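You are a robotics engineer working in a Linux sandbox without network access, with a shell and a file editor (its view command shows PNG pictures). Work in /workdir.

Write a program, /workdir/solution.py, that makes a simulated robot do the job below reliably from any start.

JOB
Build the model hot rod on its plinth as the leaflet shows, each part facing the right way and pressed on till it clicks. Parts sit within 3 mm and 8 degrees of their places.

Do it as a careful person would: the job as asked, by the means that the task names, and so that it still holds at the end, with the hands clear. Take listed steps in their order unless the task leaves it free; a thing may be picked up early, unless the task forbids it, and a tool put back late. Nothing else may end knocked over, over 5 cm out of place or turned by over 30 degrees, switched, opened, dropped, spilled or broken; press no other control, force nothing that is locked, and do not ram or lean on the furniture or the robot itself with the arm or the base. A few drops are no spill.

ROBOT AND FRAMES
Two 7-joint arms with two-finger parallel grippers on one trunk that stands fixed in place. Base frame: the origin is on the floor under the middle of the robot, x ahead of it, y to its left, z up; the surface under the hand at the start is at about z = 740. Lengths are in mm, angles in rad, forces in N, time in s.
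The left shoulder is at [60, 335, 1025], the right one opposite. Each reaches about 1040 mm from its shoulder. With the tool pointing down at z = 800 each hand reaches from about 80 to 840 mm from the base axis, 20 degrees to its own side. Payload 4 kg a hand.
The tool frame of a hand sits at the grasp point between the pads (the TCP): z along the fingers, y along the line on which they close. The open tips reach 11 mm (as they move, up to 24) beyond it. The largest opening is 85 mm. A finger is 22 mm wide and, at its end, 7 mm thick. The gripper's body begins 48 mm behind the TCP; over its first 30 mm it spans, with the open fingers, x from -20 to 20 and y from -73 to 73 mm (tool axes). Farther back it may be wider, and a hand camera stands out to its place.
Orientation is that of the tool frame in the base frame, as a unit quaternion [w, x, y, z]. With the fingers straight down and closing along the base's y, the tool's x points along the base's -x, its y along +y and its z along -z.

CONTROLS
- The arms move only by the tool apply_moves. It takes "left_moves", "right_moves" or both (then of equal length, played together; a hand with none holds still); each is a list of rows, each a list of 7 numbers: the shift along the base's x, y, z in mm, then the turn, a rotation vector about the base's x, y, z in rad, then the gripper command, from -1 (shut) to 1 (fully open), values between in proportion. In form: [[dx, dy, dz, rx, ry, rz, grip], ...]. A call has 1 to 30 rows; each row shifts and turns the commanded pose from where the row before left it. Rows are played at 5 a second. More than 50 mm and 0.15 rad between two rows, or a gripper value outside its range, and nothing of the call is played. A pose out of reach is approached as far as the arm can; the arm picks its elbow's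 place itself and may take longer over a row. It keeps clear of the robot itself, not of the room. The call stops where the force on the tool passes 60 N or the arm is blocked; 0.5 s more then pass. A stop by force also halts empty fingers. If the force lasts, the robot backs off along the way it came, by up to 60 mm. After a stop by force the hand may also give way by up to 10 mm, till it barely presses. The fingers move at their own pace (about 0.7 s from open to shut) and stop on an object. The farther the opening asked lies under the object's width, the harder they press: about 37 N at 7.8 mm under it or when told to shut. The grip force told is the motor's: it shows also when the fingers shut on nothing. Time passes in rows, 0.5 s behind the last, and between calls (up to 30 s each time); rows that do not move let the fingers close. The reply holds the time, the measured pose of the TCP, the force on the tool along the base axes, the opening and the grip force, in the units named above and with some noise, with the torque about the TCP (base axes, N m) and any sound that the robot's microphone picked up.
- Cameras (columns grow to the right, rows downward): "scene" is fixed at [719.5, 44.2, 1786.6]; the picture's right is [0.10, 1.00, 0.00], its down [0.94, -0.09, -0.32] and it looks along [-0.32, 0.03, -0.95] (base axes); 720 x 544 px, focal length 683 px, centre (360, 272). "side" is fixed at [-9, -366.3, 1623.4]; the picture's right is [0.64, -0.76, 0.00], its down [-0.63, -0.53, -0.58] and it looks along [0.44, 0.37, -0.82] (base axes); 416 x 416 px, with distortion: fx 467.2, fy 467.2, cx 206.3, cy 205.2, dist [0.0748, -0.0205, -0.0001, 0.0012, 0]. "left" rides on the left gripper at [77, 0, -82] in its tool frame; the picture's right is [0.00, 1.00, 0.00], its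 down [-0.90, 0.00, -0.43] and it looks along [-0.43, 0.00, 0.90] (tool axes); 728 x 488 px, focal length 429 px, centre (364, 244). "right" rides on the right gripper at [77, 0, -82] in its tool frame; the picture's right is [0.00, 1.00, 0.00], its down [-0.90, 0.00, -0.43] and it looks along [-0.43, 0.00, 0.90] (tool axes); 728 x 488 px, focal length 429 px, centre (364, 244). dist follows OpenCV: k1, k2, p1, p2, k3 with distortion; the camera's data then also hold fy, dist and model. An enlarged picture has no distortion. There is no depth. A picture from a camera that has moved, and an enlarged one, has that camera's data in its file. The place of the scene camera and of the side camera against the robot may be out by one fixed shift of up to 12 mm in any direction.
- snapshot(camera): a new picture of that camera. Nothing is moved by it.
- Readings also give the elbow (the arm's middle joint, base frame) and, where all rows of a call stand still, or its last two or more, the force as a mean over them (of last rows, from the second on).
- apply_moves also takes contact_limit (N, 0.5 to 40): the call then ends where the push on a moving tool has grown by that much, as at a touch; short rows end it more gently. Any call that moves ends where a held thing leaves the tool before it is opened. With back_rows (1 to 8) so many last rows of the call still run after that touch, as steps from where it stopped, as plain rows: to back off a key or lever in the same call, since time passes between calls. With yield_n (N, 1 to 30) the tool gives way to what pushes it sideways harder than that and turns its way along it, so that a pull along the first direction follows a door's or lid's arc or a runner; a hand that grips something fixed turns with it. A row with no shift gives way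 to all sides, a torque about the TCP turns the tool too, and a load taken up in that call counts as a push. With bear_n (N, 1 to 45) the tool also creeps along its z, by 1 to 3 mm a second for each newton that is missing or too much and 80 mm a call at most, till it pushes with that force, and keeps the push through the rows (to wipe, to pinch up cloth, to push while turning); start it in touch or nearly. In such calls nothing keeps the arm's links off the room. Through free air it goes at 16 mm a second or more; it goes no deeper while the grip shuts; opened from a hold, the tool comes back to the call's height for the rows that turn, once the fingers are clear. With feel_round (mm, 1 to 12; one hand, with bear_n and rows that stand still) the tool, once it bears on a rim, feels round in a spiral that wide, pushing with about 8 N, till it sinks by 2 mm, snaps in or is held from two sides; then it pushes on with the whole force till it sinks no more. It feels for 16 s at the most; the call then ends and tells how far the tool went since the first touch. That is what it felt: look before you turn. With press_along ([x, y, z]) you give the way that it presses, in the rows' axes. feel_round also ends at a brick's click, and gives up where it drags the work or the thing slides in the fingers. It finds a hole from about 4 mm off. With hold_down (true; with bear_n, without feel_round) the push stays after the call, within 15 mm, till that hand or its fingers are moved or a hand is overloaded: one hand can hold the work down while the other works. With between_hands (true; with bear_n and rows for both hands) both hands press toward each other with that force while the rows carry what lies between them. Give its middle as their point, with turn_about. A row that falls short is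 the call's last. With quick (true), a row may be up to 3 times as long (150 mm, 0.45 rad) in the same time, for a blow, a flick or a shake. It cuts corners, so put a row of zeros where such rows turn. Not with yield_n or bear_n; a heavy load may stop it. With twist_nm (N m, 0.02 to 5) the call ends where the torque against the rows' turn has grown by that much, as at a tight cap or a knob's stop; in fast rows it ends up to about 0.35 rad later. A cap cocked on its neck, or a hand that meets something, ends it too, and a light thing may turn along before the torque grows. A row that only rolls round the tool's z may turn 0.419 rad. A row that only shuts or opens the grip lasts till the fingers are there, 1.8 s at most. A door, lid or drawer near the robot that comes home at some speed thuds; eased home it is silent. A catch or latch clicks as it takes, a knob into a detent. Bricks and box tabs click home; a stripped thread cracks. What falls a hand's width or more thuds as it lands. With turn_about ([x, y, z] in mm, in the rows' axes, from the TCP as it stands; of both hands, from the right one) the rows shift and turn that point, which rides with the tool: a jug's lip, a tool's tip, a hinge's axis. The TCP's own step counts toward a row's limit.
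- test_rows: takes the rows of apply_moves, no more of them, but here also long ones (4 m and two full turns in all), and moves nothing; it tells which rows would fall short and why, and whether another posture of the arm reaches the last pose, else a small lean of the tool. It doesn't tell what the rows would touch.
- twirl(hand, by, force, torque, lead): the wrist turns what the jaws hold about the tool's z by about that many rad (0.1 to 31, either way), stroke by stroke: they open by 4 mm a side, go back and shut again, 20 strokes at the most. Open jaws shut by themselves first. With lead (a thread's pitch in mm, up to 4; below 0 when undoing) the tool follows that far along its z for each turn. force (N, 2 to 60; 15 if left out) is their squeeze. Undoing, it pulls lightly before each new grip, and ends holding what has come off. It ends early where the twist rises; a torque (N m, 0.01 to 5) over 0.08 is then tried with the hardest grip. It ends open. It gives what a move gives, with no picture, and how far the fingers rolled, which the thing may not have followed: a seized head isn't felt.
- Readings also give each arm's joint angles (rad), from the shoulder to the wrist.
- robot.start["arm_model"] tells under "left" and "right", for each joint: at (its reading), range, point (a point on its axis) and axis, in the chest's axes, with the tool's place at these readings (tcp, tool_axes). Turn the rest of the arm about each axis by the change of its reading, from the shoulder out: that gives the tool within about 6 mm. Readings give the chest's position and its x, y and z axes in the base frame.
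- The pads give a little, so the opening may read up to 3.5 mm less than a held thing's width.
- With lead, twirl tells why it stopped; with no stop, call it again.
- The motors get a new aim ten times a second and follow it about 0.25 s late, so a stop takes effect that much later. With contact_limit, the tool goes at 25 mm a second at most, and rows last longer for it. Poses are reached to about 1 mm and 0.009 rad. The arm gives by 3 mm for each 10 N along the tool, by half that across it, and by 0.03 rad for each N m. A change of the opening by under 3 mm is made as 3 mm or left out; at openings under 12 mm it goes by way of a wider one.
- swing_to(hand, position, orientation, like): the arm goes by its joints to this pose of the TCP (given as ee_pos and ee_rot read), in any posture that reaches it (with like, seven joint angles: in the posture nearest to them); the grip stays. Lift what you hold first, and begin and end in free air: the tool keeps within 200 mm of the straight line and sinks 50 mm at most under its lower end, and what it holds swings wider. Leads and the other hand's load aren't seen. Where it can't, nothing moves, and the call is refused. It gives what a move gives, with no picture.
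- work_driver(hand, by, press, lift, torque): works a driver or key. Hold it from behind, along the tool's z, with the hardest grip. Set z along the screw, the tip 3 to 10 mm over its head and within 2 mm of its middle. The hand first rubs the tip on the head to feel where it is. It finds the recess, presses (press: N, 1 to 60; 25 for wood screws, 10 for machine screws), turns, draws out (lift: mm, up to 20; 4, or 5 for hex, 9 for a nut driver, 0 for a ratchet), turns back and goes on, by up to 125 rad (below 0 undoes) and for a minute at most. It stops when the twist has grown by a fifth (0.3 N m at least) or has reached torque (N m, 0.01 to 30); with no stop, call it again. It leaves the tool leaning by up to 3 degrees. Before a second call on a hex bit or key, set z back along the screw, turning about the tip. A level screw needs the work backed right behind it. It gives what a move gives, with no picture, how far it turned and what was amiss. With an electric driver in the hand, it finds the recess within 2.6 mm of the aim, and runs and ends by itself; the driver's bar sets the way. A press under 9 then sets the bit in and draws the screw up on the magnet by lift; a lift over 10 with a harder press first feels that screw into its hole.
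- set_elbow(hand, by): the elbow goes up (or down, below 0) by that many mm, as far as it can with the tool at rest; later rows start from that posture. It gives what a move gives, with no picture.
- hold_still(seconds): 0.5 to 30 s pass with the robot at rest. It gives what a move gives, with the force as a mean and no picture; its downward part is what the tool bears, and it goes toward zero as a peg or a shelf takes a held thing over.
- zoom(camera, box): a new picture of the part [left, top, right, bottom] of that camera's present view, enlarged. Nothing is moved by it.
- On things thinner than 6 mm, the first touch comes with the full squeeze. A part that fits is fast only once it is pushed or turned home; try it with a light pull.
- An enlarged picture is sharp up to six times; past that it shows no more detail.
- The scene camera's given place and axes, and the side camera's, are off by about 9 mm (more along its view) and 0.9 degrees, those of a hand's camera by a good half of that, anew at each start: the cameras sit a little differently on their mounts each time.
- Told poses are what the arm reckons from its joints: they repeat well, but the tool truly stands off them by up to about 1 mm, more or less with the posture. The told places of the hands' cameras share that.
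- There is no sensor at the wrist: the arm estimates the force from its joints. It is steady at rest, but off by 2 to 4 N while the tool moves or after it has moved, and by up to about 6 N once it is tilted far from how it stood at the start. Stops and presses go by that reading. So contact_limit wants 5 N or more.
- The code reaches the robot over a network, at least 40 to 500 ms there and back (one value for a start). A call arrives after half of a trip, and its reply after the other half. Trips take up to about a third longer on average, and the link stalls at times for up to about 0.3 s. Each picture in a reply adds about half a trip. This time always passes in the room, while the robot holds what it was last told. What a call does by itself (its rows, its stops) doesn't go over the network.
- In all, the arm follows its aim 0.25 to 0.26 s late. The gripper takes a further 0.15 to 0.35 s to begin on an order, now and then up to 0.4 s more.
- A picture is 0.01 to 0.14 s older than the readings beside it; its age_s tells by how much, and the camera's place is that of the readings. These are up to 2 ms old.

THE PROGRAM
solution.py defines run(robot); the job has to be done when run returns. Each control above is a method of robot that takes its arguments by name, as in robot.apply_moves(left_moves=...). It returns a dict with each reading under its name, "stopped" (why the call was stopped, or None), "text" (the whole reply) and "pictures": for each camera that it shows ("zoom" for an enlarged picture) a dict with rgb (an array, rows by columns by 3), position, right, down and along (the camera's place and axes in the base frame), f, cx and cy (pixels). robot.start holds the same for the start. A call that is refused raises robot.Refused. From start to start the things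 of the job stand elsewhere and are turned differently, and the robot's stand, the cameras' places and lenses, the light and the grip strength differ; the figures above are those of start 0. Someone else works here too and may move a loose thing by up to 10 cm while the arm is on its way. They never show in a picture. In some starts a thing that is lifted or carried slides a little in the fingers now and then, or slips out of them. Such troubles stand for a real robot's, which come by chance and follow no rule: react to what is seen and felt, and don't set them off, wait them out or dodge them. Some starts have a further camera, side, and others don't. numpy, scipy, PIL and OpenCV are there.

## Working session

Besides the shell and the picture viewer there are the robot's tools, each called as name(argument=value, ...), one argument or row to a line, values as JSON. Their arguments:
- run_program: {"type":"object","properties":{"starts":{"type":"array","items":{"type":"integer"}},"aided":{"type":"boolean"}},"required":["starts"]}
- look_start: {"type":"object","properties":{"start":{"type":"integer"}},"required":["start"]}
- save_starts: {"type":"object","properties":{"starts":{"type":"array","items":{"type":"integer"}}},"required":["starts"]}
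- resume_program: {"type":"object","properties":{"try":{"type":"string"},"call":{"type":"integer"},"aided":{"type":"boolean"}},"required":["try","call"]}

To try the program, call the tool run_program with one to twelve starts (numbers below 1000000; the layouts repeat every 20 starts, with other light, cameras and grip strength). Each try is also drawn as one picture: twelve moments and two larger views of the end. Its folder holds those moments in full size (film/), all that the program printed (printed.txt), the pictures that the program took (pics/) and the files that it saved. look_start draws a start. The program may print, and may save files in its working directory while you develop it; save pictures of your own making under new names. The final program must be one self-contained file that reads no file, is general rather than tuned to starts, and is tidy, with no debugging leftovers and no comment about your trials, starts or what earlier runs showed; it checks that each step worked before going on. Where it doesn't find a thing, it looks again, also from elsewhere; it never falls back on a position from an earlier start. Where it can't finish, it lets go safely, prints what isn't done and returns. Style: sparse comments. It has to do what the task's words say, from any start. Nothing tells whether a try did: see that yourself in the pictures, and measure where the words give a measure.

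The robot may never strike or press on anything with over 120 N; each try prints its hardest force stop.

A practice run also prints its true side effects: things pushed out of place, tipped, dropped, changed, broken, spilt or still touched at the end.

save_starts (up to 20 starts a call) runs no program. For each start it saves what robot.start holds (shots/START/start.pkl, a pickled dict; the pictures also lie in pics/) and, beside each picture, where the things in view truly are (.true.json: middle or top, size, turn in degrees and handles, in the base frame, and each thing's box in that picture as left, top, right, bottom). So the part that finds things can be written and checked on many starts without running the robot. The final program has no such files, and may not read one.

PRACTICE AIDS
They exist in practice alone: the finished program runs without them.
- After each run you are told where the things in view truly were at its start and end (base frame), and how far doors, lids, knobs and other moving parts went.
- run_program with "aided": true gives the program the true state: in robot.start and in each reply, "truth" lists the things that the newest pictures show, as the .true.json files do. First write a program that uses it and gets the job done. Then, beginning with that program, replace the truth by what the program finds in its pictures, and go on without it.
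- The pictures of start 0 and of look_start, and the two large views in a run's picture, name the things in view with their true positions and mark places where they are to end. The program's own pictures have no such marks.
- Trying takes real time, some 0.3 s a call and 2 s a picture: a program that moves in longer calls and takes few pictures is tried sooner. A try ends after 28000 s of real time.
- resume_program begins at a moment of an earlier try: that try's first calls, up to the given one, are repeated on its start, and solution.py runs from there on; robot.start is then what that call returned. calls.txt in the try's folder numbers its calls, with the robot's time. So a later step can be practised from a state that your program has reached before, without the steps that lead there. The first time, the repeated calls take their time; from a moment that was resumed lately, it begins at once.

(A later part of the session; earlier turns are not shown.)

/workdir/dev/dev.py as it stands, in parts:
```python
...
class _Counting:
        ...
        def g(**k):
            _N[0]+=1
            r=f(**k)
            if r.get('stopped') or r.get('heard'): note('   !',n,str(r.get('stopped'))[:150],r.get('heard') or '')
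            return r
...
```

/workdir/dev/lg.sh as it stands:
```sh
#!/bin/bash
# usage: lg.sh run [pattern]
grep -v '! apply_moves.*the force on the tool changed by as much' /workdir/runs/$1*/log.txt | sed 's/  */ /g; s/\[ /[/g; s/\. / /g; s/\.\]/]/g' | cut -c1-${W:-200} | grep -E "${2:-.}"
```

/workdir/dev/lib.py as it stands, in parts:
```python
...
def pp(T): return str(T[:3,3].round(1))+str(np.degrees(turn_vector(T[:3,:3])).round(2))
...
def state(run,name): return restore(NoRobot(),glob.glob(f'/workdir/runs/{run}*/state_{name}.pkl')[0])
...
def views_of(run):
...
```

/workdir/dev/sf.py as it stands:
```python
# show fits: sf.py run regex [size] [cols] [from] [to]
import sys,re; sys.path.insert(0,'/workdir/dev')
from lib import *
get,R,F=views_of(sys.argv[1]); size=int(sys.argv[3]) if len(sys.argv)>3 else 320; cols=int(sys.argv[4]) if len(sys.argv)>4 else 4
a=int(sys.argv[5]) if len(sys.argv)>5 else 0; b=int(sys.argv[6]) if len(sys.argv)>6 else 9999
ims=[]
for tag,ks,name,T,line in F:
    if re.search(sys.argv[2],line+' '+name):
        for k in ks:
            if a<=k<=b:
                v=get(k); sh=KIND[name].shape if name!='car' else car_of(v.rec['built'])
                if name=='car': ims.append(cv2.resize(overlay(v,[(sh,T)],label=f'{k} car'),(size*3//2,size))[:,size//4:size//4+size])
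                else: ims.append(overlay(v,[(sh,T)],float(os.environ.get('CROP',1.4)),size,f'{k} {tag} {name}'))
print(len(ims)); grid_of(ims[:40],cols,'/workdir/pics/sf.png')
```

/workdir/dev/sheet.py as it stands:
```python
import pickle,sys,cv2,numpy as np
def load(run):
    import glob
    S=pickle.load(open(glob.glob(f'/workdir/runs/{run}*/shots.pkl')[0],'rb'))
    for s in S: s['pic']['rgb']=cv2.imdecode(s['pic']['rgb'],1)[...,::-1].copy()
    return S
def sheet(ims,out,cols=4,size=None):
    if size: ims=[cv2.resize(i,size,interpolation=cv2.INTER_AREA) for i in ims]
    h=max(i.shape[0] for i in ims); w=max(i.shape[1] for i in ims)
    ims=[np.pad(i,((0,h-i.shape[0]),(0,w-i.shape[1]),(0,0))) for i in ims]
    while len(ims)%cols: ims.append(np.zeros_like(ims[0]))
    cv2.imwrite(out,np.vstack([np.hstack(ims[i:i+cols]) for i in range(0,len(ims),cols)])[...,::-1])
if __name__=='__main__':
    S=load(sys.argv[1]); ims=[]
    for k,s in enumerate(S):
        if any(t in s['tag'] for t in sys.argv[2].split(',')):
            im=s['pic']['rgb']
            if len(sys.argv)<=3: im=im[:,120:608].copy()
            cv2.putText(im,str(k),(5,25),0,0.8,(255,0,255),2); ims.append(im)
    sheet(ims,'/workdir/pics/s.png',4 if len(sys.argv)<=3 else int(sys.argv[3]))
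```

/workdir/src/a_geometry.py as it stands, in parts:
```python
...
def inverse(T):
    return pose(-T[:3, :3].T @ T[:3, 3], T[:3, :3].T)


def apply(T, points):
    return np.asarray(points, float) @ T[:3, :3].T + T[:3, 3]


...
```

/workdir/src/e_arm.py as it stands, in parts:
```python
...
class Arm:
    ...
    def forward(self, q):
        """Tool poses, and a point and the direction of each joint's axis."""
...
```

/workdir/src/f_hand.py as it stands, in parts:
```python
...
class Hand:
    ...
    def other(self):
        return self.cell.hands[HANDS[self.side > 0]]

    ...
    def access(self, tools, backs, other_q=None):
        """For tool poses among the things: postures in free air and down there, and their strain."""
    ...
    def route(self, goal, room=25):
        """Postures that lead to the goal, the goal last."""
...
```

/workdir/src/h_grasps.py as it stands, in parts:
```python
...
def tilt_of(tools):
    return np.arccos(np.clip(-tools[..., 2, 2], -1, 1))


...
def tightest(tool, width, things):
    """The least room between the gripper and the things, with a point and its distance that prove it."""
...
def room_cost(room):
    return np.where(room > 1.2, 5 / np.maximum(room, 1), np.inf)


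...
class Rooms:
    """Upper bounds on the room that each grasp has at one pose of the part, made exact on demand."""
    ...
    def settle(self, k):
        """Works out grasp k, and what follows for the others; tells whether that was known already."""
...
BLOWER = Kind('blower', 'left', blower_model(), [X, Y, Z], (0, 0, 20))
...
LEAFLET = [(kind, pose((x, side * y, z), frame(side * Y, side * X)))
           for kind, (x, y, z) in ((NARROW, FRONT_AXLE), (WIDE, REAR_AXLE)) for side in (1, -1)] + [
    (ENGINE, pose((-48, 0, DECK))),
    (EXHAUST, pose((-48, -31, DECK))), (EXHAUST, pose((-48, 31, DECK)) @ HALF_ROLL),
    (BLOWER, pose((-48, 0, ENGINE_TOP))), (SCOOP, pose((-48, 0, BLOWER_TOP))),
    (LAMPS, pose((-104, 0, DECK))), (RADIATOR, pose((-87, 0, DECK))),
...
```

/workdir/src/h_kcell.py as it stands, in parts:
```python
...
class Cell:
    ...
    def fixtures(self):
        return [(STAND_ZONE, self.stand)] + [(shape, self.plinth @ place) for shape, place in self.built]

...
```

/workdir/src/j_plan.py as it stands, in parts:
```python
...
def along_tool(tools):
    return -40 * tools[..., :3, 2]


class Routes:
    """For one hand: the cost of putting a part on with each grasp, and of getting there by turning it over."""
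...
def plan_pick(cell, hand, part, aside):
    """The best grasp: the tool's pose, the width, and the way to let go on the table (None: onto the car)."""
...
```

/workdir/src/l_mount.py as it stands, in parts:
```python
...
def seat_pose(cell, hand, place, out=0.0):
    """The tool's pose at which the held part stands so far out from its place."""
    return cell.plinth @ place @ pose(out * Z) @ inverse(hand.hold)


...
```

View /workdir/pics/leaf1.png

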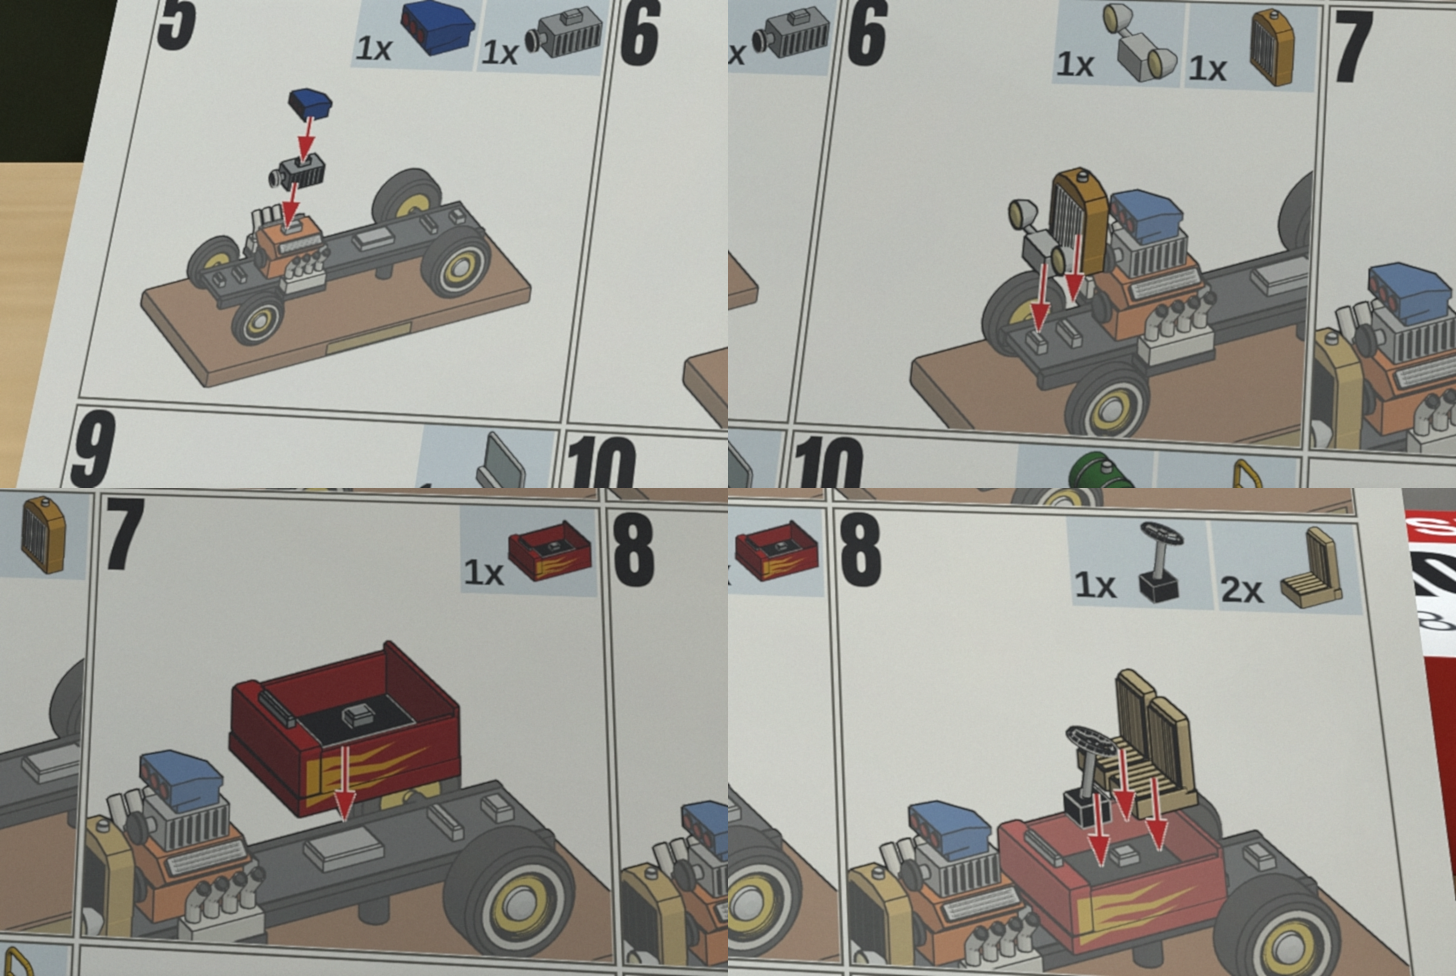

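```bash
cd /workdir; for r in 025_start1 025_start3 025_start4; do echo == $r; W=170 dev/lg.sh $r | awk '/checkpoint m9$/{p=1} /checkpoint m10$/{p=0} p' | grep -vE ' car | fed |examine' | cut -d' ' -f1,4- | head -${N:-46}; done
```

```text
== 025_start1
794 v124 == checkpoint m9
794 v124 plan headlamp bar left 26.57 up [1 0 0.04] tilt 49.92 w 57.47 room 4.16 [0 0 1]
805 v126 plan headlamp bar left 27.00 up [1 0 0] tilt 60.00 w 21.40 room 6.38 [0.26 0 0.97]
810 v126 grip 21.80 21.40 27.90 [-5.2 6.2 4.5]
816 v127 hold (0.47 0.60 0.51) 0.60 [-0.38 -0.05 -0.33] [0.01 -0.99 -0.05]
822 v127 plan headlamp bar left 6.86 up [0 0 1] tilt 0.00 w 57.73 room 12.00 None
830 v129 plan headlamp bar left 34.35 up [1 -0 0] tilt 52.47 w 21.40 room 12.00 [0.26 0 0.97]
838 v131 plan headlamp bar left 34.15 up [1 -0 -0] tilt 52.52 w 21.40 room 12.00 [0.26 0 0.97]
843 v131 grip 21.80 21.40 29.00 [-0.8 5.6 4.4]
851 v132 hold (0.23 0.75 0.67) 0.75 [-0.88 -0.04 -0.75] [0.04 -0.81 -0.1 ]
857 v132 plan headlamp bar left 6.70 up [0 0 1] tilt 0.00 w 57.73 room 12.00 None
865 v134 plan headlamp bar left 6.65 up [0 -0 1] tilt 0.03 w 57.73 room 12.00 None
870 v134 grip 58.10 57.73 28.80 [-2 0.1 2.5]
876 v135 hold (0.48 0.61 0.57) 0.61 [0.79 0.23 0.52] [-0.09 -0.24 0.08]
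881 v137 hold (0.53 0.59 0.51) 0.59 [0.12 0.33 0.09] [-0.07 0.18 0.01]
884 v138 off [0 0] [0.3 0.44 1.15] [-0.2 -0.2 2.3] tilt 0.12
888 v138 ! apply_moves None snap
888 v138 press [] [-3.5 3.5 5.4] 58.10
897 v140 sits headlamp bar True 0.62 [0.1 0 -0.1][-0 0 0]
897 v140 MOUNTED headlamp bar True True [402 62.5]
== 025_start3
634 v107 == checkpoint m9
634 v107 plan headlamp bar left 27.94 up [0.97 0.18 0.18] tilt 50.23 w 21.40 room 2.63 [0.26 0 0.97]
642 v109 plan headlamp bar left 40.66 up [0.97 0.18 0.17] tilt 50.10 w 11.50 room 2.70 [1 0 0]
651 v111 plan headlamp bar left 42.20 up [0.96 0.18 0.22] tilt 57.75 w 11.50 room 2.65 [1 0 0]
656 v111 grip 12.00 11.50 39.70 [0.1 0 -0.6]
661 v112 hold (0.59 0.62 0.55) 0.62 [-0.02 -0.33 -0.01] [-0.04 -0.72 -0.01]
667 v112 plan headlamp bar left 27.01 up [1 0 0] tilt 60.00 w 21.40 room 12.00 [0.26 0 0.97]
675 v114 plan headlamp bar left 26.63 up [1 -0 0] tilt 59.97 w 21.40 room 12.00 [0.26 0 0.97]
680 v114 grip 22.00 21.40 40.20 [-1.5 -0.2 1.1]
687 v115 hold (0.75 0.71 0.64) 0.75 [-0.03 -0.03 -0.03] [-0 -0.04 0 ]
693 v115 plan headlamp bar left 7.40 up [0 0 1] tilt 0.00 w 57.73 room 12.00 None
700 v117 plan headlamp bar left 7.36 up [0 0 1] tilt 0.00 w 57.73 room 12.00 None
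705 v117 grip 58.00 57.73 39.60 [0 0.1 0.2]
711 v118 hold (0.61 0.63 0.55) 0.63 [-0.3 0.21 -0.19] [-0.47 0.49 0.57]
716 v120 hold (0.78 0.77 0.69) 0.78 [0.36 -0.01 0.23] [-0.04 -0.02 0.06]
719 v121 off [0 0] [-0.19 -0.11 0.25] [-0.8 -1.6 1.3] tilt 0.77
724 v121 MISSED headlamp bar
727 v122 hold (0.72 0.74 0.66) 0.74 [-0.35 0.24 -0.21] [-0.12 0.72 0.04]
730 v123 off [1.4 0 ] [0.35 1 0.5 ] [-0.1 -0.1 0.4] tilt 1.43
734 v123 MISSED headlamp bar
737 v124 hold (0.67 0.71 0.65) 0.71 [-0.09 -0.17 -0.06] [-0.14 -2.42 0.15]
740 v125 off [-1.4 0 ] [-0.01 -0.18 0.49] [-0.3 -0.2 0.6] tilt 1.22
744 v125 MISSED headlamp bar
747 v126 hold (0.58 0.72 0.65) 0.72 [0.18 0.11 0.12] [0.1 5.9 -0.1]
750 v127 off [0 1.4] [0.79 -0.03 0.64] [0 1.1 -0.2] tilt 4.81
754 v127 MISSED headlamp bar
757 v128 hold (0.56 0.71 0.63) 0.71 [-0.06 -0.5 -0.05] [0.02 1.47 0.05]
760 v129 off [0 -1.4] [0.63 -0.24 0.29] [-1.4 -1 2.8] tilt 6.12
765 v129 MISSED headlamp bar
768 v130 hold (0.68 0.69 0.62) 0.69 [0.28 -0.06 0.18] [-0.06 1.92 0.06]
771 v131 off [0 0] [0.29 0.3 0.3 ] [0.1 -1.4 1.2] tilt 8.03
779 v131 ! apply_moves None snap
779 v131 press [3.1 6.1 9.3 12.2 15.3 16.5] [-6.1 4.7 17.7] 58.00
788 v133 sits headlamp bar True 0.74 [-0 -0 -0.1][0 -0 1]
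788 v133 MOUNTED headlamp bar True True [591.2 -42.7]
== 025_start4
1056 v148 == checkpoint m9
1056 v148 plan headlamp bar left 26.70 up [0.99 0.02 0.12] tilt 1.64 w 57.73 room 2.69 [0.26 0 0.97]
1065 v150 plan headlamp bar left 34.97 up [1 0 -0] tilt 0.01 w 11.50 room 9.26 [1 0 0]
1072 v152 plan headlamp bar left 34.78 up [1 -0 0] tilt 0.04 w 11.50 room 9.77 [1 0 0]
1077 v152 grip 11.90 11.50 33.00 [-0.5 2 0.2]
1083 v153 hold (0.43 0.61 0.53) 0.61 [-0.26 -0.58 -0.22] [-0.19 0.11 -0.24]
1088 v153 plan headlamp bar left 27.27 up [1 0 0] tilt 60.00 w 21.40 room 12.00 [0.26 0 0.97]
1097 v155 plan headlamp bar left 26.89 up [1 0 -0] tilt 60.02 w 21.40 room 12.00 [0.26 0 0.97]
1102 v155 grip 22.00 21.40 32.80 [0.2 -0.7 -2.3]
1108 v156 hold (0.42 0.61 0.53) 0.61 [0.6 -0.01 0.53] [0.03 -1.89 -0.02]
1114 v156 plan headlamp bar left 7.70 up [0 0 1] tilt 0.00 w 57.73 room 12.00 None
1121 v158 plan headlamp bar left 47.35 up [1 0 0] tilt 0.07 w 11.50 room 12.00 [1 0 0]
1128 v160 plan headlamp bar left 47.26 up [1 0 0] tilt 0.08 w 11.50 room 12.00 [1 0 0]
1133 v160 grip 11.90 11.50 32.90 [0.4 0.3 0.9]
1138 v161 hold (0.41 0.57 0.49) 0.57 [0.26 0.46 0.17] [0.11 -0.15 0.73]
1144 v161 plan headlamp bar left 33.18 up [1 0 0] tilt 60.00 w 21.40 room 12.00 [0.26 0 0.97]
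1152 v163 plan headlamp bar left 33.03 up [1 -0 0] tilt 60.00 w 21.40 room 12.00 [0.26 0 0.97]
1157 v163 grip 22.00 21.40 32.80 [0.9 -1 1.2]
1163 v164 hold (0.63 0.62 0.53) 0.63 [-0.02 -0.01 -0.02] [-0.01 -0 0.01]
1169 v164 plan headlamp bar left 7.70 up [0 0 1] tilt 0.00 w 57.73 room 12.00 None
1176 v166 plan headlamp bar left 59.36 up [1 -0 0] tilt 0.05 w 11.50 room 12.00 [1 0 0]
1183 v168 plan headlamp bar left 59.25 up [1 0 0] tilt 0.04 w 11.50 room 12.00 [1 0 0]
1188 v168 grip 11.90 11.50 33.20 [-1.8 -2.5 -0.5]
1193 v169 hold (0.51 0.58 0.51) 0.58 [0.09 0.36 0.05] [0.1 -0.25 0.53]
1199 v169 plan headlamp bar left 39.18 up [1 0 0] tilt 60.00 w 21.40 room 12.00 [0.26 0 0.97]
1207 v171 plan headlamp bar left 39.04 up [1 -0 -0] tilt 60.01 w 21.40 room 12.00 [0.26 0 0.97]
1212 v171 grip 22.00 21.40 32.60 [-0.7 -0.3 0.7]
1218 v172 hold (0.50 0.54 0.45) 0.54 [0.3 -0.01 0.26] [0.1 -1.42 -0.13]
1224 v172 plan headlamp bar left 7.70 up [0 0 1] tilt 0.00 w 57.73 room 12.00 None
1232 v174 plan headlamp bar left 71.38 up [1 -0 0] tilt 0.02 w 11.50 room 12.00 [1 0 0]
1240 v176 plan headlamp bar left 71.28 up [1 0 0] tilt 0.10 w 11.50 room 12.00 [1 0 0]
1245 v176 grip 11.90 11.50 33.00 [-0.6 1.6 -1.1]
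1250 v177 hold (0.43 0.56 0.50) 0.56 [-0.06 0.45 -0.06] [0.14 -0.05 0.58]
1256 v177 plan headlamp bar left 45.18 up [1 0 0] tilt 60.00 w 21.40 room 12.00 [0.26 0 0.97]
1264 v179 plan headlamp bar left 45.04 up [1 0 -0] tilt 60.01 w 21.40 room 12.00 [0.26 0 0.97]
1269 v179 grip 22.00 21.40 32.30 [0.4 -0.7 1.8]
1275 v180 hold (0.69 0.69 0.61) 0.69 [0.17 -0.07 0.15] [0.06 -2.19 -0.06]
1281 v180 plan headlamp bar left 7.70 up [0 0 1] tilt 0.00 w 57.73 room 12.00 None
1289 v182 plan headlamp bar left 7.42 up [-0 -0 1] tilt 0.02 w 57.73 room 12.00 None
1294 v182 grip 58.00 57.73 32.30 [-0.9 1.6 -2.1]
1300 v183 hold (0.35 0.36 0.28) 0.36 [-0.21 -0.07 -0.17] [0.01 2.39 -0.05]
1305 v185 hold (0.31 0.41 0.34) 0.43 [1.8 -0.8 -3.1] [0.56 -2.27 -0.83]
1308 v186 off [0 0] [-0.03 0.05 1.66] [0.8 1.2 3.1] tilt 0.54
1319 v186 press [4.3 3.1 3.9 -1.1] [1.2 -3.2 2 ] 57.60
1322 v187 hold (0.24 0.33 0.17) 0.33 [-4.7 -0 -3.9] [0.11 0.35 -0.08]
1323 v188 on peg? [-11.1 -1.6 -8.4] 1.86
```

```bash
cd /workdir; cat > dev/t2.py <<'E'
import sys; sys.path.insert(0,'/workdir/dev')
from lib import *
c=state('025_start4','m9'); k,place=LEAFLET[9]; g=k.grasps; M=c.plinth@place
things=c.fixtures()
tilt=tilt_of(M@g.tools)
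for a in np.unique(tilt.round(1)):
    if a>1.1: continue
    want=(abs(tilt-a)<0.05)&(g.widths<12)&np.isfinite(g.push_costs)
    if not want.any(): continue
    R=Rooms(g,M,things,want)
    while True:
        tot=g.costs+g.push_costs+room_cost(R.bounds); i=tot.argmin()
        if not np.isfinite(tot[i]) or R.settle(i): break
    r=tightest(M@g.tools[i],g.widths[i],things)
    print('   tilt',a,want.sum(),g.tools[i][:3,3].round(1),g.tools[i][:3,2].round(2),'tot %.1f cost %.1f push %.1f'%(tot[i],g.costs[i],g.push_costs[i]),'room %.1f'%r[0],apply(inverse(M),r[1]).round(0))
E
python3 dev/t2.py; CROP=1.5 python3 dev/sf.py 025_start4 'hold.*headlamp' 300 4 180 195
```

```text
   tilt 0.0 456 [ -0.   19.3 -18.7] [0. 0. 1.] tot inf cost 6.7 push 1.4 room -7.8 [-22.  36. -41.]
   tilt 0.1 1052 [  0.2 -29.5  37.1] [ 0.    0.13 -0.99] tot 12.2 cost 6.9 push 3.2 room 2.3 [ 15. -39.   9.]
   tilt 0.3 1108 [ 0.2 27.2 33.6] [ 0.   -0.26 -0.97] tot 8.9 cost 4.4 push 3.2 room 3.8 [40. 13. 56.]
   tilt 0.4 1164 [-0.  23.8 29.2] [ 0.   -0.38 -0.92] tot 4.9 cost 2.4 push 0.8 room 3.0 [ 5. 25.  2.]
   tilt 0.5 1064 [-0.  19.5 30.2] [ 0.   -0.5  -0.87] tot 4.9 cost 2.4 push 0.7 room 2.8 [40. 13. 56.]
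   tilt 0.7 1072 [-0.  19.8 29.5] [ 0.   -0.61 -0.79] tot 5.0 cost 2.5 push 0.6 room 2.7 [17.  7.  5.]
   tilt 0.8 1004 [-0.  21.2 30.1] [ 0.   -0.71 -0.71] tot 5.3 cost 3.0 push 0.7 room 3.2 [15. 10.  7.]
   tilt 0.9 900 [-0.  25.8 26.4] [ 0.   -0.79 -0.61] tot 5.4 cost 2.5 push 0.8 room 2.4 [-6. 13.  0.]
   tilt 1.0 856 [-0.  27.3 25.6] [ 0.   -0.87 -0.5 ] tot 5.2 cost 2.7 push 0.9 room 2.9 [16.  8.  4.]
5
```

View /workdir/pics/sf.png

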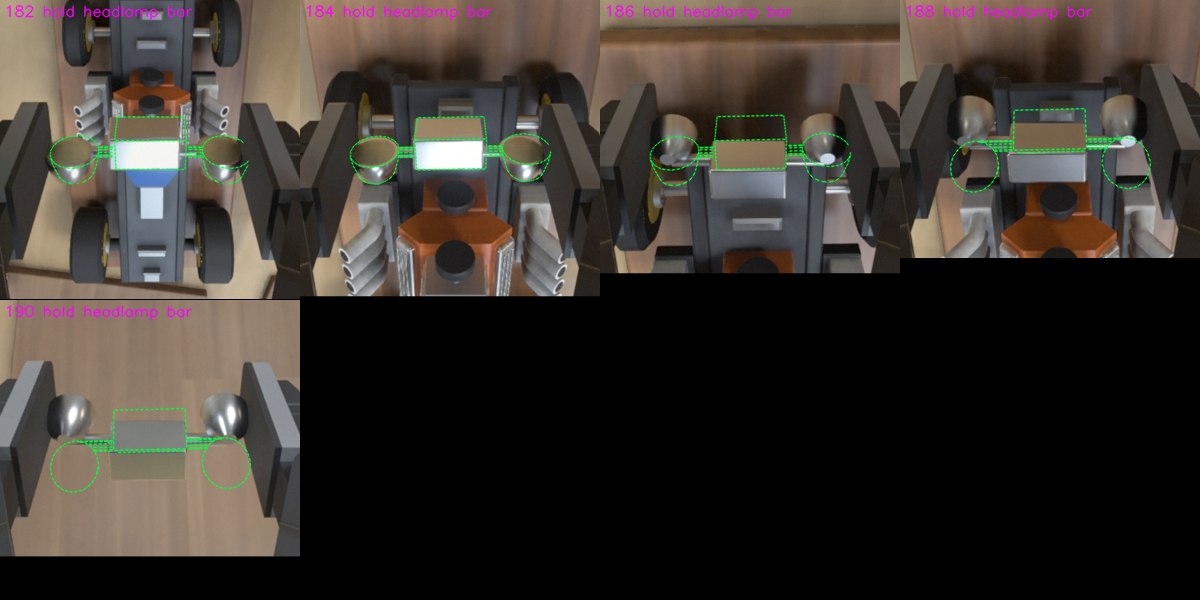

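```bash
cd /workdir; W=190 dev/lg.sh 025_start2 | awk '/checkpoint m1$/{p=1} p' | grep -vE ' fed ' | cut -d' ' -f1,4- | head -64; W=200 dev/lg.sh 025_start4 | grep -B6 -m2 'swing refused' | cut -d' ' -f1,4-
```

```text
178 v30 == checkpoint m1
179 v30 noway no way to take the narrow wheel
181 v30 plan narrow wheel left 7.32 up [1 0 0.01] tilt 0.36 w 39.90 room 12.00 None
188 v32 examine narrow wheel 1.07 (1.19 0.10) (375 374 337 336 335 290 288 260 242 104 83)
188 v32 plan narrow wheel left 7.21 up [1 0 0] tilt 0.09 w 39.90 room 12.00 None
193 v32 grip 39.60 39.90 38.80 [-0.2 0.4 1.7]
199 v33 hold (0.65 0.77 0.71) 0.77 [0.12 0.65 0.05] [0.01 0.3 0.09]
200 v34 car 0.54 (0.54) [1.03 -0.68 -0.26] [-0 0.01 -0.18]
200 v34 press plan 16.31 2.76 17.20
212 v35 hold (0.81 0.79 0.71) 0.81 [-0.11 -0.09 -0.09] [0.01 -0.03 -0.06]
213 v36 car 0.43 (0.43 0.40 0.36) [0.1 1.88 0.22] [-0 -0.02 -0.1 ]
215 v36 off [0 0] [0.81 -0.36 0 ] [0.9 -2.2 -0.3] tilt 0.37
229 v36 ! apply_moves None snap
229 v36 press [0.7 2.5 5.7 9.5 10.7 12.4 13 6.8] [-6.3 -8.4 -1.6] 39.60
237 v37 car 0.47 (0.19 0.21 0.47) [1.57 2.56 -0.25] [0 0 -6.6]
239 v38 sits narrow wheel True 0.97 [-0.1 -0.2 0.3][0 0 0]
239 v38 MOUNTED narrow wheel True True [484.4 155.8]
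239 v38 == checkpoint m2
241 v38 plan wide wheel left 4.36 up [1 -0 -0] tilt 0.06 w 49.70 room 12.00 None
249 v40 examine wide wheel 0.94 (1.83 0.10) (438 438 438 437 397 345 311 307 265 195 132 97)
249 v40 plan wide wheel left 4.05 up [1 0 0] tilt 0.00 w 49.70 room 12.00 None
254 v40 grip 48.70 49.70 38.50 [0.9 -0.7 1 ]
260 v41 hold (0.78 0.78 0.70) 0.78 [-0.02 0.21 -0.04] [-0 0.04 -0.04]
261 v42 car 0.49 (0.49 0.46 0.43) [-0.77 0.46 0.62] [0.01 0.05 0.06]
261 v42 press plan 3.86 1.79 45.79
273 v43 hold (0.76 0.75 0.69) 0.76 [-0.05 0.15 -0.07] [0 0.24 -0.05]
274 v44 car 0.45 (0.45 0.42 0.39) [0.2 0.14 -0.51] [-0.02 -0.08 -0.05]
276 v44 off [0 0] [-0.32 0.18 0.34] [1.1 -1.4 1.8] tilt 0.53
285 v44 ! apply_moves None snap
285 v44 press [12.8 15.5 17.8 19.9] [5.7 18 2.6] 48.70
293 v45 car 0.42 (0.22 0.19 0.42) [-12.8 -8.1 0.5] [0 0.1 0.01]
295 v46 sits wide wheel True 0.98 [0.3 -0 0.3][-0 0 0]
295 v46 MOUNTED wide wheel True True [469.8 151.1]
295 v46 == checkpoint m3
297 v46 plan wide wheel right 4.17 up [1 0 0] tilt 0.02 w 49.70 room 12.00 None
305 v48 examine wide wheel 1.07 (1.39 0.10) (506 505 505 455 399 398 330 272 257 243 215 172 139)
305 v48 plan wide wheel right 4.00 up [1 0 0] tilt 0.22 w 49.70 room 12.00 None
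310 v48 grip 48.70 49.70 38.30 [-0.4 0.2 3.9]
316 v49 hold (0.77 0.75 0.69) 0.77 [0.4 -0.09 0.33] [0 0.19 -0.08]
317 v50 car 0.53 (0.53) [-0.21 -1.28 -0.21] [0.02 -0.04 -0.15]
317 v50 press plan 2.69 0.91 45.82
325 v50 ! apply_moves None pop
327 v51 hold (0.70 0.69 0.66) 0.70 [-0.18 -0.06 -0.16] [0.01 0.2 0.14]
328 v52 car 0.40 (0.40 0.35 0.32) [0.33 0.16 -0.3 ] [-0.03 -0.04 -0.13]
330 v52 off [0 0] [-0.04 0.16 0.04] [1.9 -0.3 3.1] tilt 0.35
336 v52 ! apply_moves None snap
336 v52 press [7.6 11 15.8 18.4] [-7.3 -17.2 7.7] 48.70
339 v53 hold (0.71 0.69 0.67) 0.71 [0.05 -0.05 0.04] [0 0.12 0.04]
340 v54 car 0.43 (0.43 0.39 0.40) [0.17 0.82 -0.04] [0.01 0.02 -0.47]
340 v54 on peg? [-0.52 -0.29 -0.02] 0.73
347 v55 car 0.43 (0.21 0.24 0.43) [2.3 8.7 0.3] [-0 0.1 5.2]
349 v56 sits wide wheel False 1.01 [0.1 -0.2 0.3][0 0 -0]
350 v56 press plan -2 1.66 0.00
352 v56 press plan 2.29 0.77 45.86
371 v56 press [5.4 8.8 13.7 17.8 20.5 24.4 27.8 30.8 31.2 31.5] [-8.8 -29.2 8.6] 0.00
378 v57 car 0.47 (0.22 0.25 0.47) [3 10.1 0 ] [0 -0 4.6]
380 v58 sits wide wheel False 0.92 [0.1 -0.3 0.2][0 0 -0]
381 v58 press plan -2 1.94 0.00
383 v58 press plan 2.29 0.72 45.82
404 v58 press [5.2 8.4 11.4 15.3 18.4 21.3 24.5 29.8 31 31.9 32.5 33.2] [-3.4 -32.1 9.4] 0.00
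411 v59 car 0.50 (0.25 0.50 0.47) [2.6 6.8 0.2] [-0 -0 3.1]
413 v60 sits wide wheel False 0.95 [0.1 -0.3 0.2][0 0 -0]
415 v60 press plan -2 0.32 0.00
418 v60 press plan 2.29 2.00 45.83
633 v95 MOUNTED exhaust True True [406.8 18.7]
633 v95 == checkpoint m7
633 v95 plan blower left 6.19 up [0.05 0.16 0.99] tilt 9.71 w 19.80 room 12.00 None
641 v97 examine blower 0.76 (1.15 0.17) (280 253 238 236 189 187 176 45)
641 v97 plan blower left 5.61 up [0 -0 1] tilt 0.02 w 19.80 room 12.00 None
646 v97 grip 20.20 19.80 33.20 [1.2 -0.1 2.1]
652 v97 TROUBLE swing refused: it found no way there; nothing moved
660 v98 hold (0.57 0.57 0.54) 0.57 [0.11 0.02 0.08] [-0.14 1.21 0.08]
663 v98 fed 5.59 [0 -0.8 5.6] [0.3 2.4 5.5]
666 v98 plan blower left 5.81 up [0 0 1] tilt 0.00 w 19.80 room 12.00 None
673 v100 examine blower 0.73 (1.84 0.01) (290 290 288 256 253 234 234 229 170 170)
673 v100 plan blower left 5.85 up [-0 -0 1] tilt 0.09 w 19.80 room 12.00 None
678 v100 grip 20.20 19.80 33.00 [1.4 0.5 -1.5]
683 v100 TROUBLE swing refused: it found no way there; nothing moved
```

```bash
cd /workdir; grep -n -i -m6 'swing' runs/025_start4/calls.txt | cut -c1-300; sed -n '755,775p' runs/025_start4/calls.txt | cut -c1-330; cat src/e_arm.py
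```

```text
3:3 4.2 s swing_to
6:6 8.7 s swing_to
9:9 13.1 s swing_to
12:12 18.4 s swing_to
15:15 31.3 s swing_to
16:16 36.3 s swing_to
755 1396.6 s hold_still
756 1396.8 s zoom
757 1398.3 s apply_moves
758 1399.6 s hold_still
759 1399.8 s zoom
760 1403.1 s apply_moves
761 1405.6 s apply_moves
762 1406.5 s apply_moves
763 1408.4 s apply_moves
764 1410.4 s apply_moves
765 1411.5 s apply_moves
766 1413.0 s apply_moves
767 1414.8 s swing_to
768 1417.9 s swing_to
769 1419.9 s hold_still
770 1420.9 s apply_moves
771 1421.8 s apply_moves
772 1425.2 s swing_to
773 1426.8 s swing_to
774 1428.1 s hold_still
775 1428.4 s zoom


# ---------------------------------------------------------------- the arms

def reading_pose(reading, hand):
    w, x, y, z = reading[hand + '_ee_rot']
    return pose(reading[hand + '_ee_pos'], Rotation.from_quat([x, y, z, w]).as_matrix())


class Arm:
    """Kinematics of one arm, for many postures at once."""

    def __init__(self, start, hand):
        model = start['arm_model'][hand]
        chest = pose(start['chest position'], np.array(start['chest axes']).T)
        self.at, self.limits = np.array(model['at']), np.array(model['range'])[:, 1]
        self.lower = np.array(model['range'])[:, 0]
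        self.points = apply(chest, model['point'])
        self.axes = unit(np.array(model['axis']) @ chest[:3, :3].T)
        self.tool = chest @ pose(model['tcp'], frame(*np.array(model['tool_axes'])[[2, 1]]))
        self.skews = np.cross(np.eye(3), self.axes[:, None])

    def forward(self, q):
        """Tool poses, and a point and the direction of each joint's axis."""
        angles = (np.atleast_2d(q) - self.at)[..., None, None]
        turns = np.eye(3) + np.sin(angles) * self.skews + (1 - np.cos(angles)) * (self.skews @ self.skews)
        n = len(angles)
        R, p = np.broadcast_to(np.eye(3), (n, 3, 3)), np.zeros((n, 3))
        points, axes = np.empty((n, 7, 3)), np.empty((n, 7, 3))
        for j in range(7):
            points[:, j], axes[:, j] = R @ self.points[j] + p, R @ self.axes[j]
            R = R @ turns[:, j]
            p = points[:, j] - R @ self.points[j]
        T = np.tile(np.eye(4), (n, 1, 1))
        T[:, :3, :3], T[:, :3, 3] = R @ self.tool[:3, :3], R @ self.tool[:3, 3] + p
        return T, points, axes

    def margin(self, q):
        """How far the joint nearest to its end is from it."""
        return np.minimum(self.limits - q, q - self.lower).min(-1)

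    def solve(self, goals, q, rounds=25, ease=0.0):
        """Postures near the seeds q that reach the goals, and whether they do."""
        q = np.array(q, float)
        for k in range(rounds + 1):
            T, points, axes = self.forward(q)
            twist = Rotation.from_matrix(goals[..., :3, :3] @ T[:, :3, :3].transpose(0, 2, 1)).as_rotvec()
            error = np.c_[(goals[..., :3, 3] - T[:, :3, 3]) / 300, twist]
            if k == rounds or (not ease and abs(error).max() < 1e-3):
                return q, np.linalg.norm(error, axis=1) < 6e-3
            Jt = np.concatenate([np.cross(axes, T[:, None, :3, 3] - points) / 300, axes], 2)
            J = Jt.transpose(0, 2, 1)
            back = Jt @ np.linalg.inv(J @ Jt + 2e-3 * np.eye(6))
            drift = ease * self.easing(q) if k < rounds - 4 else np.zeros_like(q)
            step = drift + (back @ (error - (J @ drift[..., None])[..., 0])[..., None])[..., 0]
            q += step / np.maximum(1, abs(step).max(1, keepdims=True) / 0.5)
            q = np.clip(q, self.lower + 0.02, self.limits - 0.02)

    def easing(self, q):
        """The way out of the joints' ends and toward an upright elbow."""
        push = np.maximum(0.6 - (q - self.lower), 0) - np.maximum(0.6 - (self.limits - q), 0)
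        push[:, 2] -= 0.15 * q[:, 2]
        return push
```

```bash
cd /workdir; W=190 dev/lg.sh 025_start2 | awk '$1>418' | grep -vE ' fed | car |press plan' | cut -d' ' -f1,4- | head -24; cat > dev/t3.py <<'E'
import sys; sys.path.insert(0,'/workdir/dev')
from lib import *
get,R,F=views_of('025_start4'); c=state('025_start4','m7'); h=c.hands['left']
print(h.arm.lower,h.arm.limits)
for k in (96,97,98,99,100,101): print(k,pp(R[k]['tool']))
E
python3 dev/t3.py; sed -n 640,660p runs/025_start4/calls.txt; ls runs/025_start4; W=200 dev/lg.sh 025_start4 'plan blower|refused' | cut -d' ' -f1,4- | tail -8
```

```text
435 v60 ! apply_moves None snap
435 v60 press [9.9 12.5 15 17.1] [-0.1 17.2 2.2] 0.00
439 v60 ! apply_moves None pop
444 v62 sits wide wheel False 0.03 [0.1 -0 0 ][-0 -0 0]
472 v62 press [13.1 17.3 21.2 24.5 28.6 28.9 28.5] [-7.3 -28 13.1] 0.00
481 v64 sits wide wheel False 0.25 [-0.9 -0 0.8][-1 2 0]
504 v64 press [8.2 11.8 15.9 20.3 24.3 28.5 32.5 36.1] [4.4 37.9 5 ] 0.00
508 v64 ! apply_moves None pop
513 v66 sits wide wheel False 0.61 [1.8 1.6 2.1][3 -2 0]
513 v66 MOUNTED wide wheel False False [485.1 165.8]
513 v66 TROUBLE the wide wheel has not clicked on
542 v70 found wide wheel [555.9 116.4 782.5][61 -76 68]
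542 v70 plan wide wheel right 5.31 up [1 0 0] tilt 7.29 w 49.70 room 12.00 None
549 v72 examine wide wheel 1.04 (1.08 0.10) (494 494 445 34 28 23 21 4 -7 -9 -23)
549 v72 plan wide wheel right 5.13 up [1 0 0] tilt 7.34 w 49.70 room 12.00 None
554 v72 grip 49.70 49.70 38.10 [2.4 0.6 3.4]
559 v73 hold (0.43 0.67 0.59) 0.67 [-0.48 1.13 -0.41] [-0.01 -0.13 0.19]
584 v78 hold (0.64 0.75 0.67) 0.75 [-1.05 -0.2 -0.88] [-0.06 1.47 -0.07]
585 v78 TROUBLE the right hand did not get through: stopped in row 3 (right hand): the force on the tool changed by as much as was asked; the commanded pose now lies on the row's 
591 v79 hold (0.52 0.75 0.67) 0.75 [-0.75 -0.45 -0.62] [0.06 -2.44 0.13]
592 v79 TROUBLE the right hand did not get through: stopped in row 3 (right hand): the force on the tool changed by as much as was asked; the commanded pose now lies on the row's 
598 v80 hold (0.77 0.76 0.68) 0.77 [-0.12 0.15 -0.1 ] [-0.02 -0.01 -0.09]
599 v80 TROUBLE the right hand did not get through: stopped in row 3 (right hand): the force on the tool changed by as much as was asked; the commanded pose now lies on the row's 
605 v81 hold (0.77 0.75 0.68) 0.77 [0.04 -0.1 0.03] [0.01 0.2 -0.07]
[-3.05 -2.2  -3.05  0.03 -3.05 -2.04 -3.05] [3.05 2.2  3.05 2.53 3.05 2.04 3.05]
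96 [477.8 237.3 866.4][-126.69  119.87  -12.25]
97 [398.5 245.2 879.6][155.48 -90.23  -0.36]
98 [356.5 238.2 859.3][155.88 -90.     0.18]
99 [426.6 278.4 860.8][155.88 -90.     0.18]
100 [398.5 244.5 879.9][-155.66   90.16   -0.54]
101 [356.6 238.8 859.6][-155.56   90.1    -0.  ]
640 1191.6 s hold_still
641 1191.9 s zoom
642 1194.9 s apply_moves
643 1197.4 s apply_moves
644 1198.3 s apply_moves
645 1200.2 s apply_moves
646 1202.0 s apply_moves
647 1203.0 s apply_moves
648 1204.6 s apply_moves
649 1206.0 s swing_to
650 1209.2 s swing_to
651 1212.9 s swing_to
652 1214.9 s hold_still
653 1215.9 s apply_moves
654 1216.9 s apply_moves
655 1221.0 s swing_to
656 1223.8 s swing_to
657 1225.3 s swing_to
658 1226.6 s hold_still
659 1226.8 s zoom
660 1231.6 s apply_moves
calls.txt
film
film.png
fits.pkl
log.txt
pics
printed.txt
solution.py
state_m0.pkl
state_m1.pkl
state_m2.pkl
state_m3.pkl
state_m4.pkl
state_m5.pkl
state_m6.pkl
state_m7.pkl
state_m8.pkl
state_m9.pkl
views.pkl
876 v119 plan blower left 5.81 up [0 0 1] tilt 0.00 w 19.80 room 12.00 None
883 v121 plan blower left 5.82 up [-0 -0 1] tilt 0.10 w 19.80 room 12.00 None
893 v121 TROUBLE swing refused: it found no way there; nothing moved
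906 v122 plan blower left 5.81 up [0 0 1] tilt 0.00 w 19.80 room 12.00 None
913 v124 plan blower left 5.84 up [-0 -0 1] tilt 0.08 w 19.80 room 12.00 None
923 v124 TROUBLE swing refused: it found no way there; nothing moved
939 v126 plan blower left 5.76 up [0 0 1] tilt 0.00 w 19.80 room 12.00 None
946 v128 plan blower left 5.60 up [0 0 1] tilt 0.02 w 19.80 room 12.00 None
```

```bash
cd /workdir; cat > dev/t3.py <<'E'
import sys; sys.path.insert(0,'/workdir/dev')
from lib import *
get,R,F=views_of('025_start4'); c=state('025_start4','m7'); h=c.hands['left']
part=[p for p in c.parts if p.kind is BLOWER][0]; place=LEAFLET[7][1]
note=lambda *a,**k:None
part.routes=Routes(c,h,part,place); tool,w,rel=plan_pick(c,h,part,False)
hi,lo,s=h.access(tool[None],along_tool(tool)); print(h.q,hi,pp(tool))
c.reading['left_joint angles']=hi[0]; h.held,h.hold,h.width=part,inverse(tool)@part.T,w; c.reading['left_grip_width']=w
seat=seat_pose(c,h,place); hi2,lo2,s=h.access(seat[None],14*Z); print(hi2,s,pp(seat),h.other.T[:3,3])
r=h.route(hi2[0]); q=hi[0]
for g in r:
    for x in np.linspace(q,g,9):
        T,j,_=h.arm.forward(x); print(x,T[0,:3,3].round(),T[0,:3,2],T[0,:3,0],j[0,3].round(),j[0,5].round())
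    q=g
E
python3 dev/t3.py
```

```text
plan blower left 6.19 up [0.05 0.16 0.99] tilt 9.71 w 19.8 room 12.0 None
[ 0.42  0.66 -0.69  1.57  0.45  1.07  1.73] [[-0.22  0.47 -0.68  2.1   0.62  0.57  0.63]] [446.3 219.  780.5][-126.88  119.89  -12.72]
[[ 0.33  0.71 -0.82  1.47 -2.6  -1.19  0.17]] [0.89] [414.8 -28.5 850.4][115.45 137.86   0.21] [ 300.3 -449.4 1029.9]
[-0.22  0.47 -0.68  2.1   0.62  0.57  0.63] [440. 220. 860.] [ 0.16 -0.04 -0.99] [ 0.05 -1.    0.05] [ 242.  379. 1401.] [ 389.  232. 1165.]
[-0.25  0.45 -0.71  2.1   0.59  0.59  0.65] [437. 221. 869.] [ 0.17 -0.04 -0.99] [ 0.06 -1.    0.05] [ 232.  381. 1405.] [ 386.  233. 1174.]
[-0.27  0.43 -0.73  2.1   0.56  0.62  0.67] [435. 222. 879.] [ 0.17 -0.04 -0.99] [ 0.06 -1.    0.05] [ 223.  383. 1409.] [ 383.  233. 1184.]
[-0.3   0.41 -0.76  2.09  0.53  0.64  0.7 ] [432. 222. 888.] [ 0.17 -0.04 -0.98] [ 0.06 -1.    0.05] [ 213.  384. 1413.] [ 379.  234. 1193.]
[-0.32  0.38 -0.79  2.09  0.5   0.66  0.72] [428. 222. 897.] [ 0.17 -0.04 -0.98] [ 0.06 -1.    0.05] [ 203.  385. 1417.] [ 376.  234. 1202.]
[-0.34  0.36 -0.81  2.09  0.48  0.68  0.74] [424. 222. 906.] [ 0.17 -0.04 -0.98] [ 0.06 -1.    0.05] [ 193.  385. 1420.] [ 372.  234. 1210.]
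[-0.37  0.34 -0.84  2.08  0.45  0.7   0.76] [420. 222. 914.] [ 0.17 -0.04 -0.99] [ 0.06 -1.    0.05] [ 183.  385. 1423.] [ 368.  233. 1219.]
[-0.39  0.32 -0.86  2.08  0.42  0.73  0.79] [415. 221. 922.] [ 0.17 -0.04 -0.99] [ 0.06 -1.    0.05] [ 174.  385. 1426.] [ 363.  233. 1227.]
[-0.41  0.29 -0.89  2.07  0.39  0.75  0.81] [410. 220. 930.] [ 0.16 -0.04 -0.99] [ 0.05 -1.    0.05] [ 164.  384. 1429.] [ 359.  232. 1235.]
[-0.41  0.29 -0.89  2.07  0.39  0.75  0.81] [410. 220. 930.] [ 0.16 -0.04 -0.99] [ 0.05 -1.    0.05] [ 164.  384. 1429.] [ 359.  232. 1235.]
[-0.32  0.35 -0.88  2.    0.02  0.5   0.73] [446.  82. 965.] [ 0.23 -0.4  -0.89] [ 0.29 -0.84  0.46] [ 188.  381. 1422.] [ 375.  206. 1240.]
[-0.23  0.4  -0.87  1.92 -0.36  0.26  0.65] [ 500.  -14. 1027.] [ 0.36 -0.62 -0.7 ] [ 0.53 -0.48  0.7 ] [ 213.  373. 1415.] [ 390.  178. 1243.]
[-0.14  0.45 -0.86  1.85 -0.73  0.02  0.57] [ 563.  -60. 1082.] [ 0.52 -0.67 -0.53] [ 0.7  -0.02  0.72] [ 236.  362. 1406.] [ 402.  148. 1245.]
[-0.04  0.5  -0.85  1.77 -1.1  -0.22  0.49] [ 618.  -63. 1102.] [ 0.67 -0.58 -0.47] [0.73 0.42 0.53] [ 258.  346. 1396.] [ 411.  116. 1246.]
[ 0.05  0.55 -0.85  1.7  -1.48 -0.46  0.41] [ 643.  -44. 1075.] [ 0.73 -0.41 -0.55] [0.61 0.75 0.26] [ 277.  327. 1385.] [ 417.   82. 1245.]
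[ 0.14  0.61 -0.84  1.62 -1.85 -0.71  0.33] [ 618.  -26. 1017.] [ 0.64 -0.23 -0.73] [0.36 0.93 0.02] [ 295.  304. 1373.] [ 419.   46. 1243.]
[ 0.24  0.66 -0.83  1.55 -2.23 -0.95  0.25] [538. -20. 955.] [ 0.39 -0.09 -0.92] [ 0.06  1.   -0.08] [ 309.  278. 1360.] [ 418.    9. 1239.]
[ 0.33  0.71 -0.82  1.47 -2.6  -1.19  0.17] [415. -28. 924.] [ 0. -0. -1.] [-0.18  0.98 -0.  ] [ 319.  250. 1347.] [ 413.  -28. 1234.]
```

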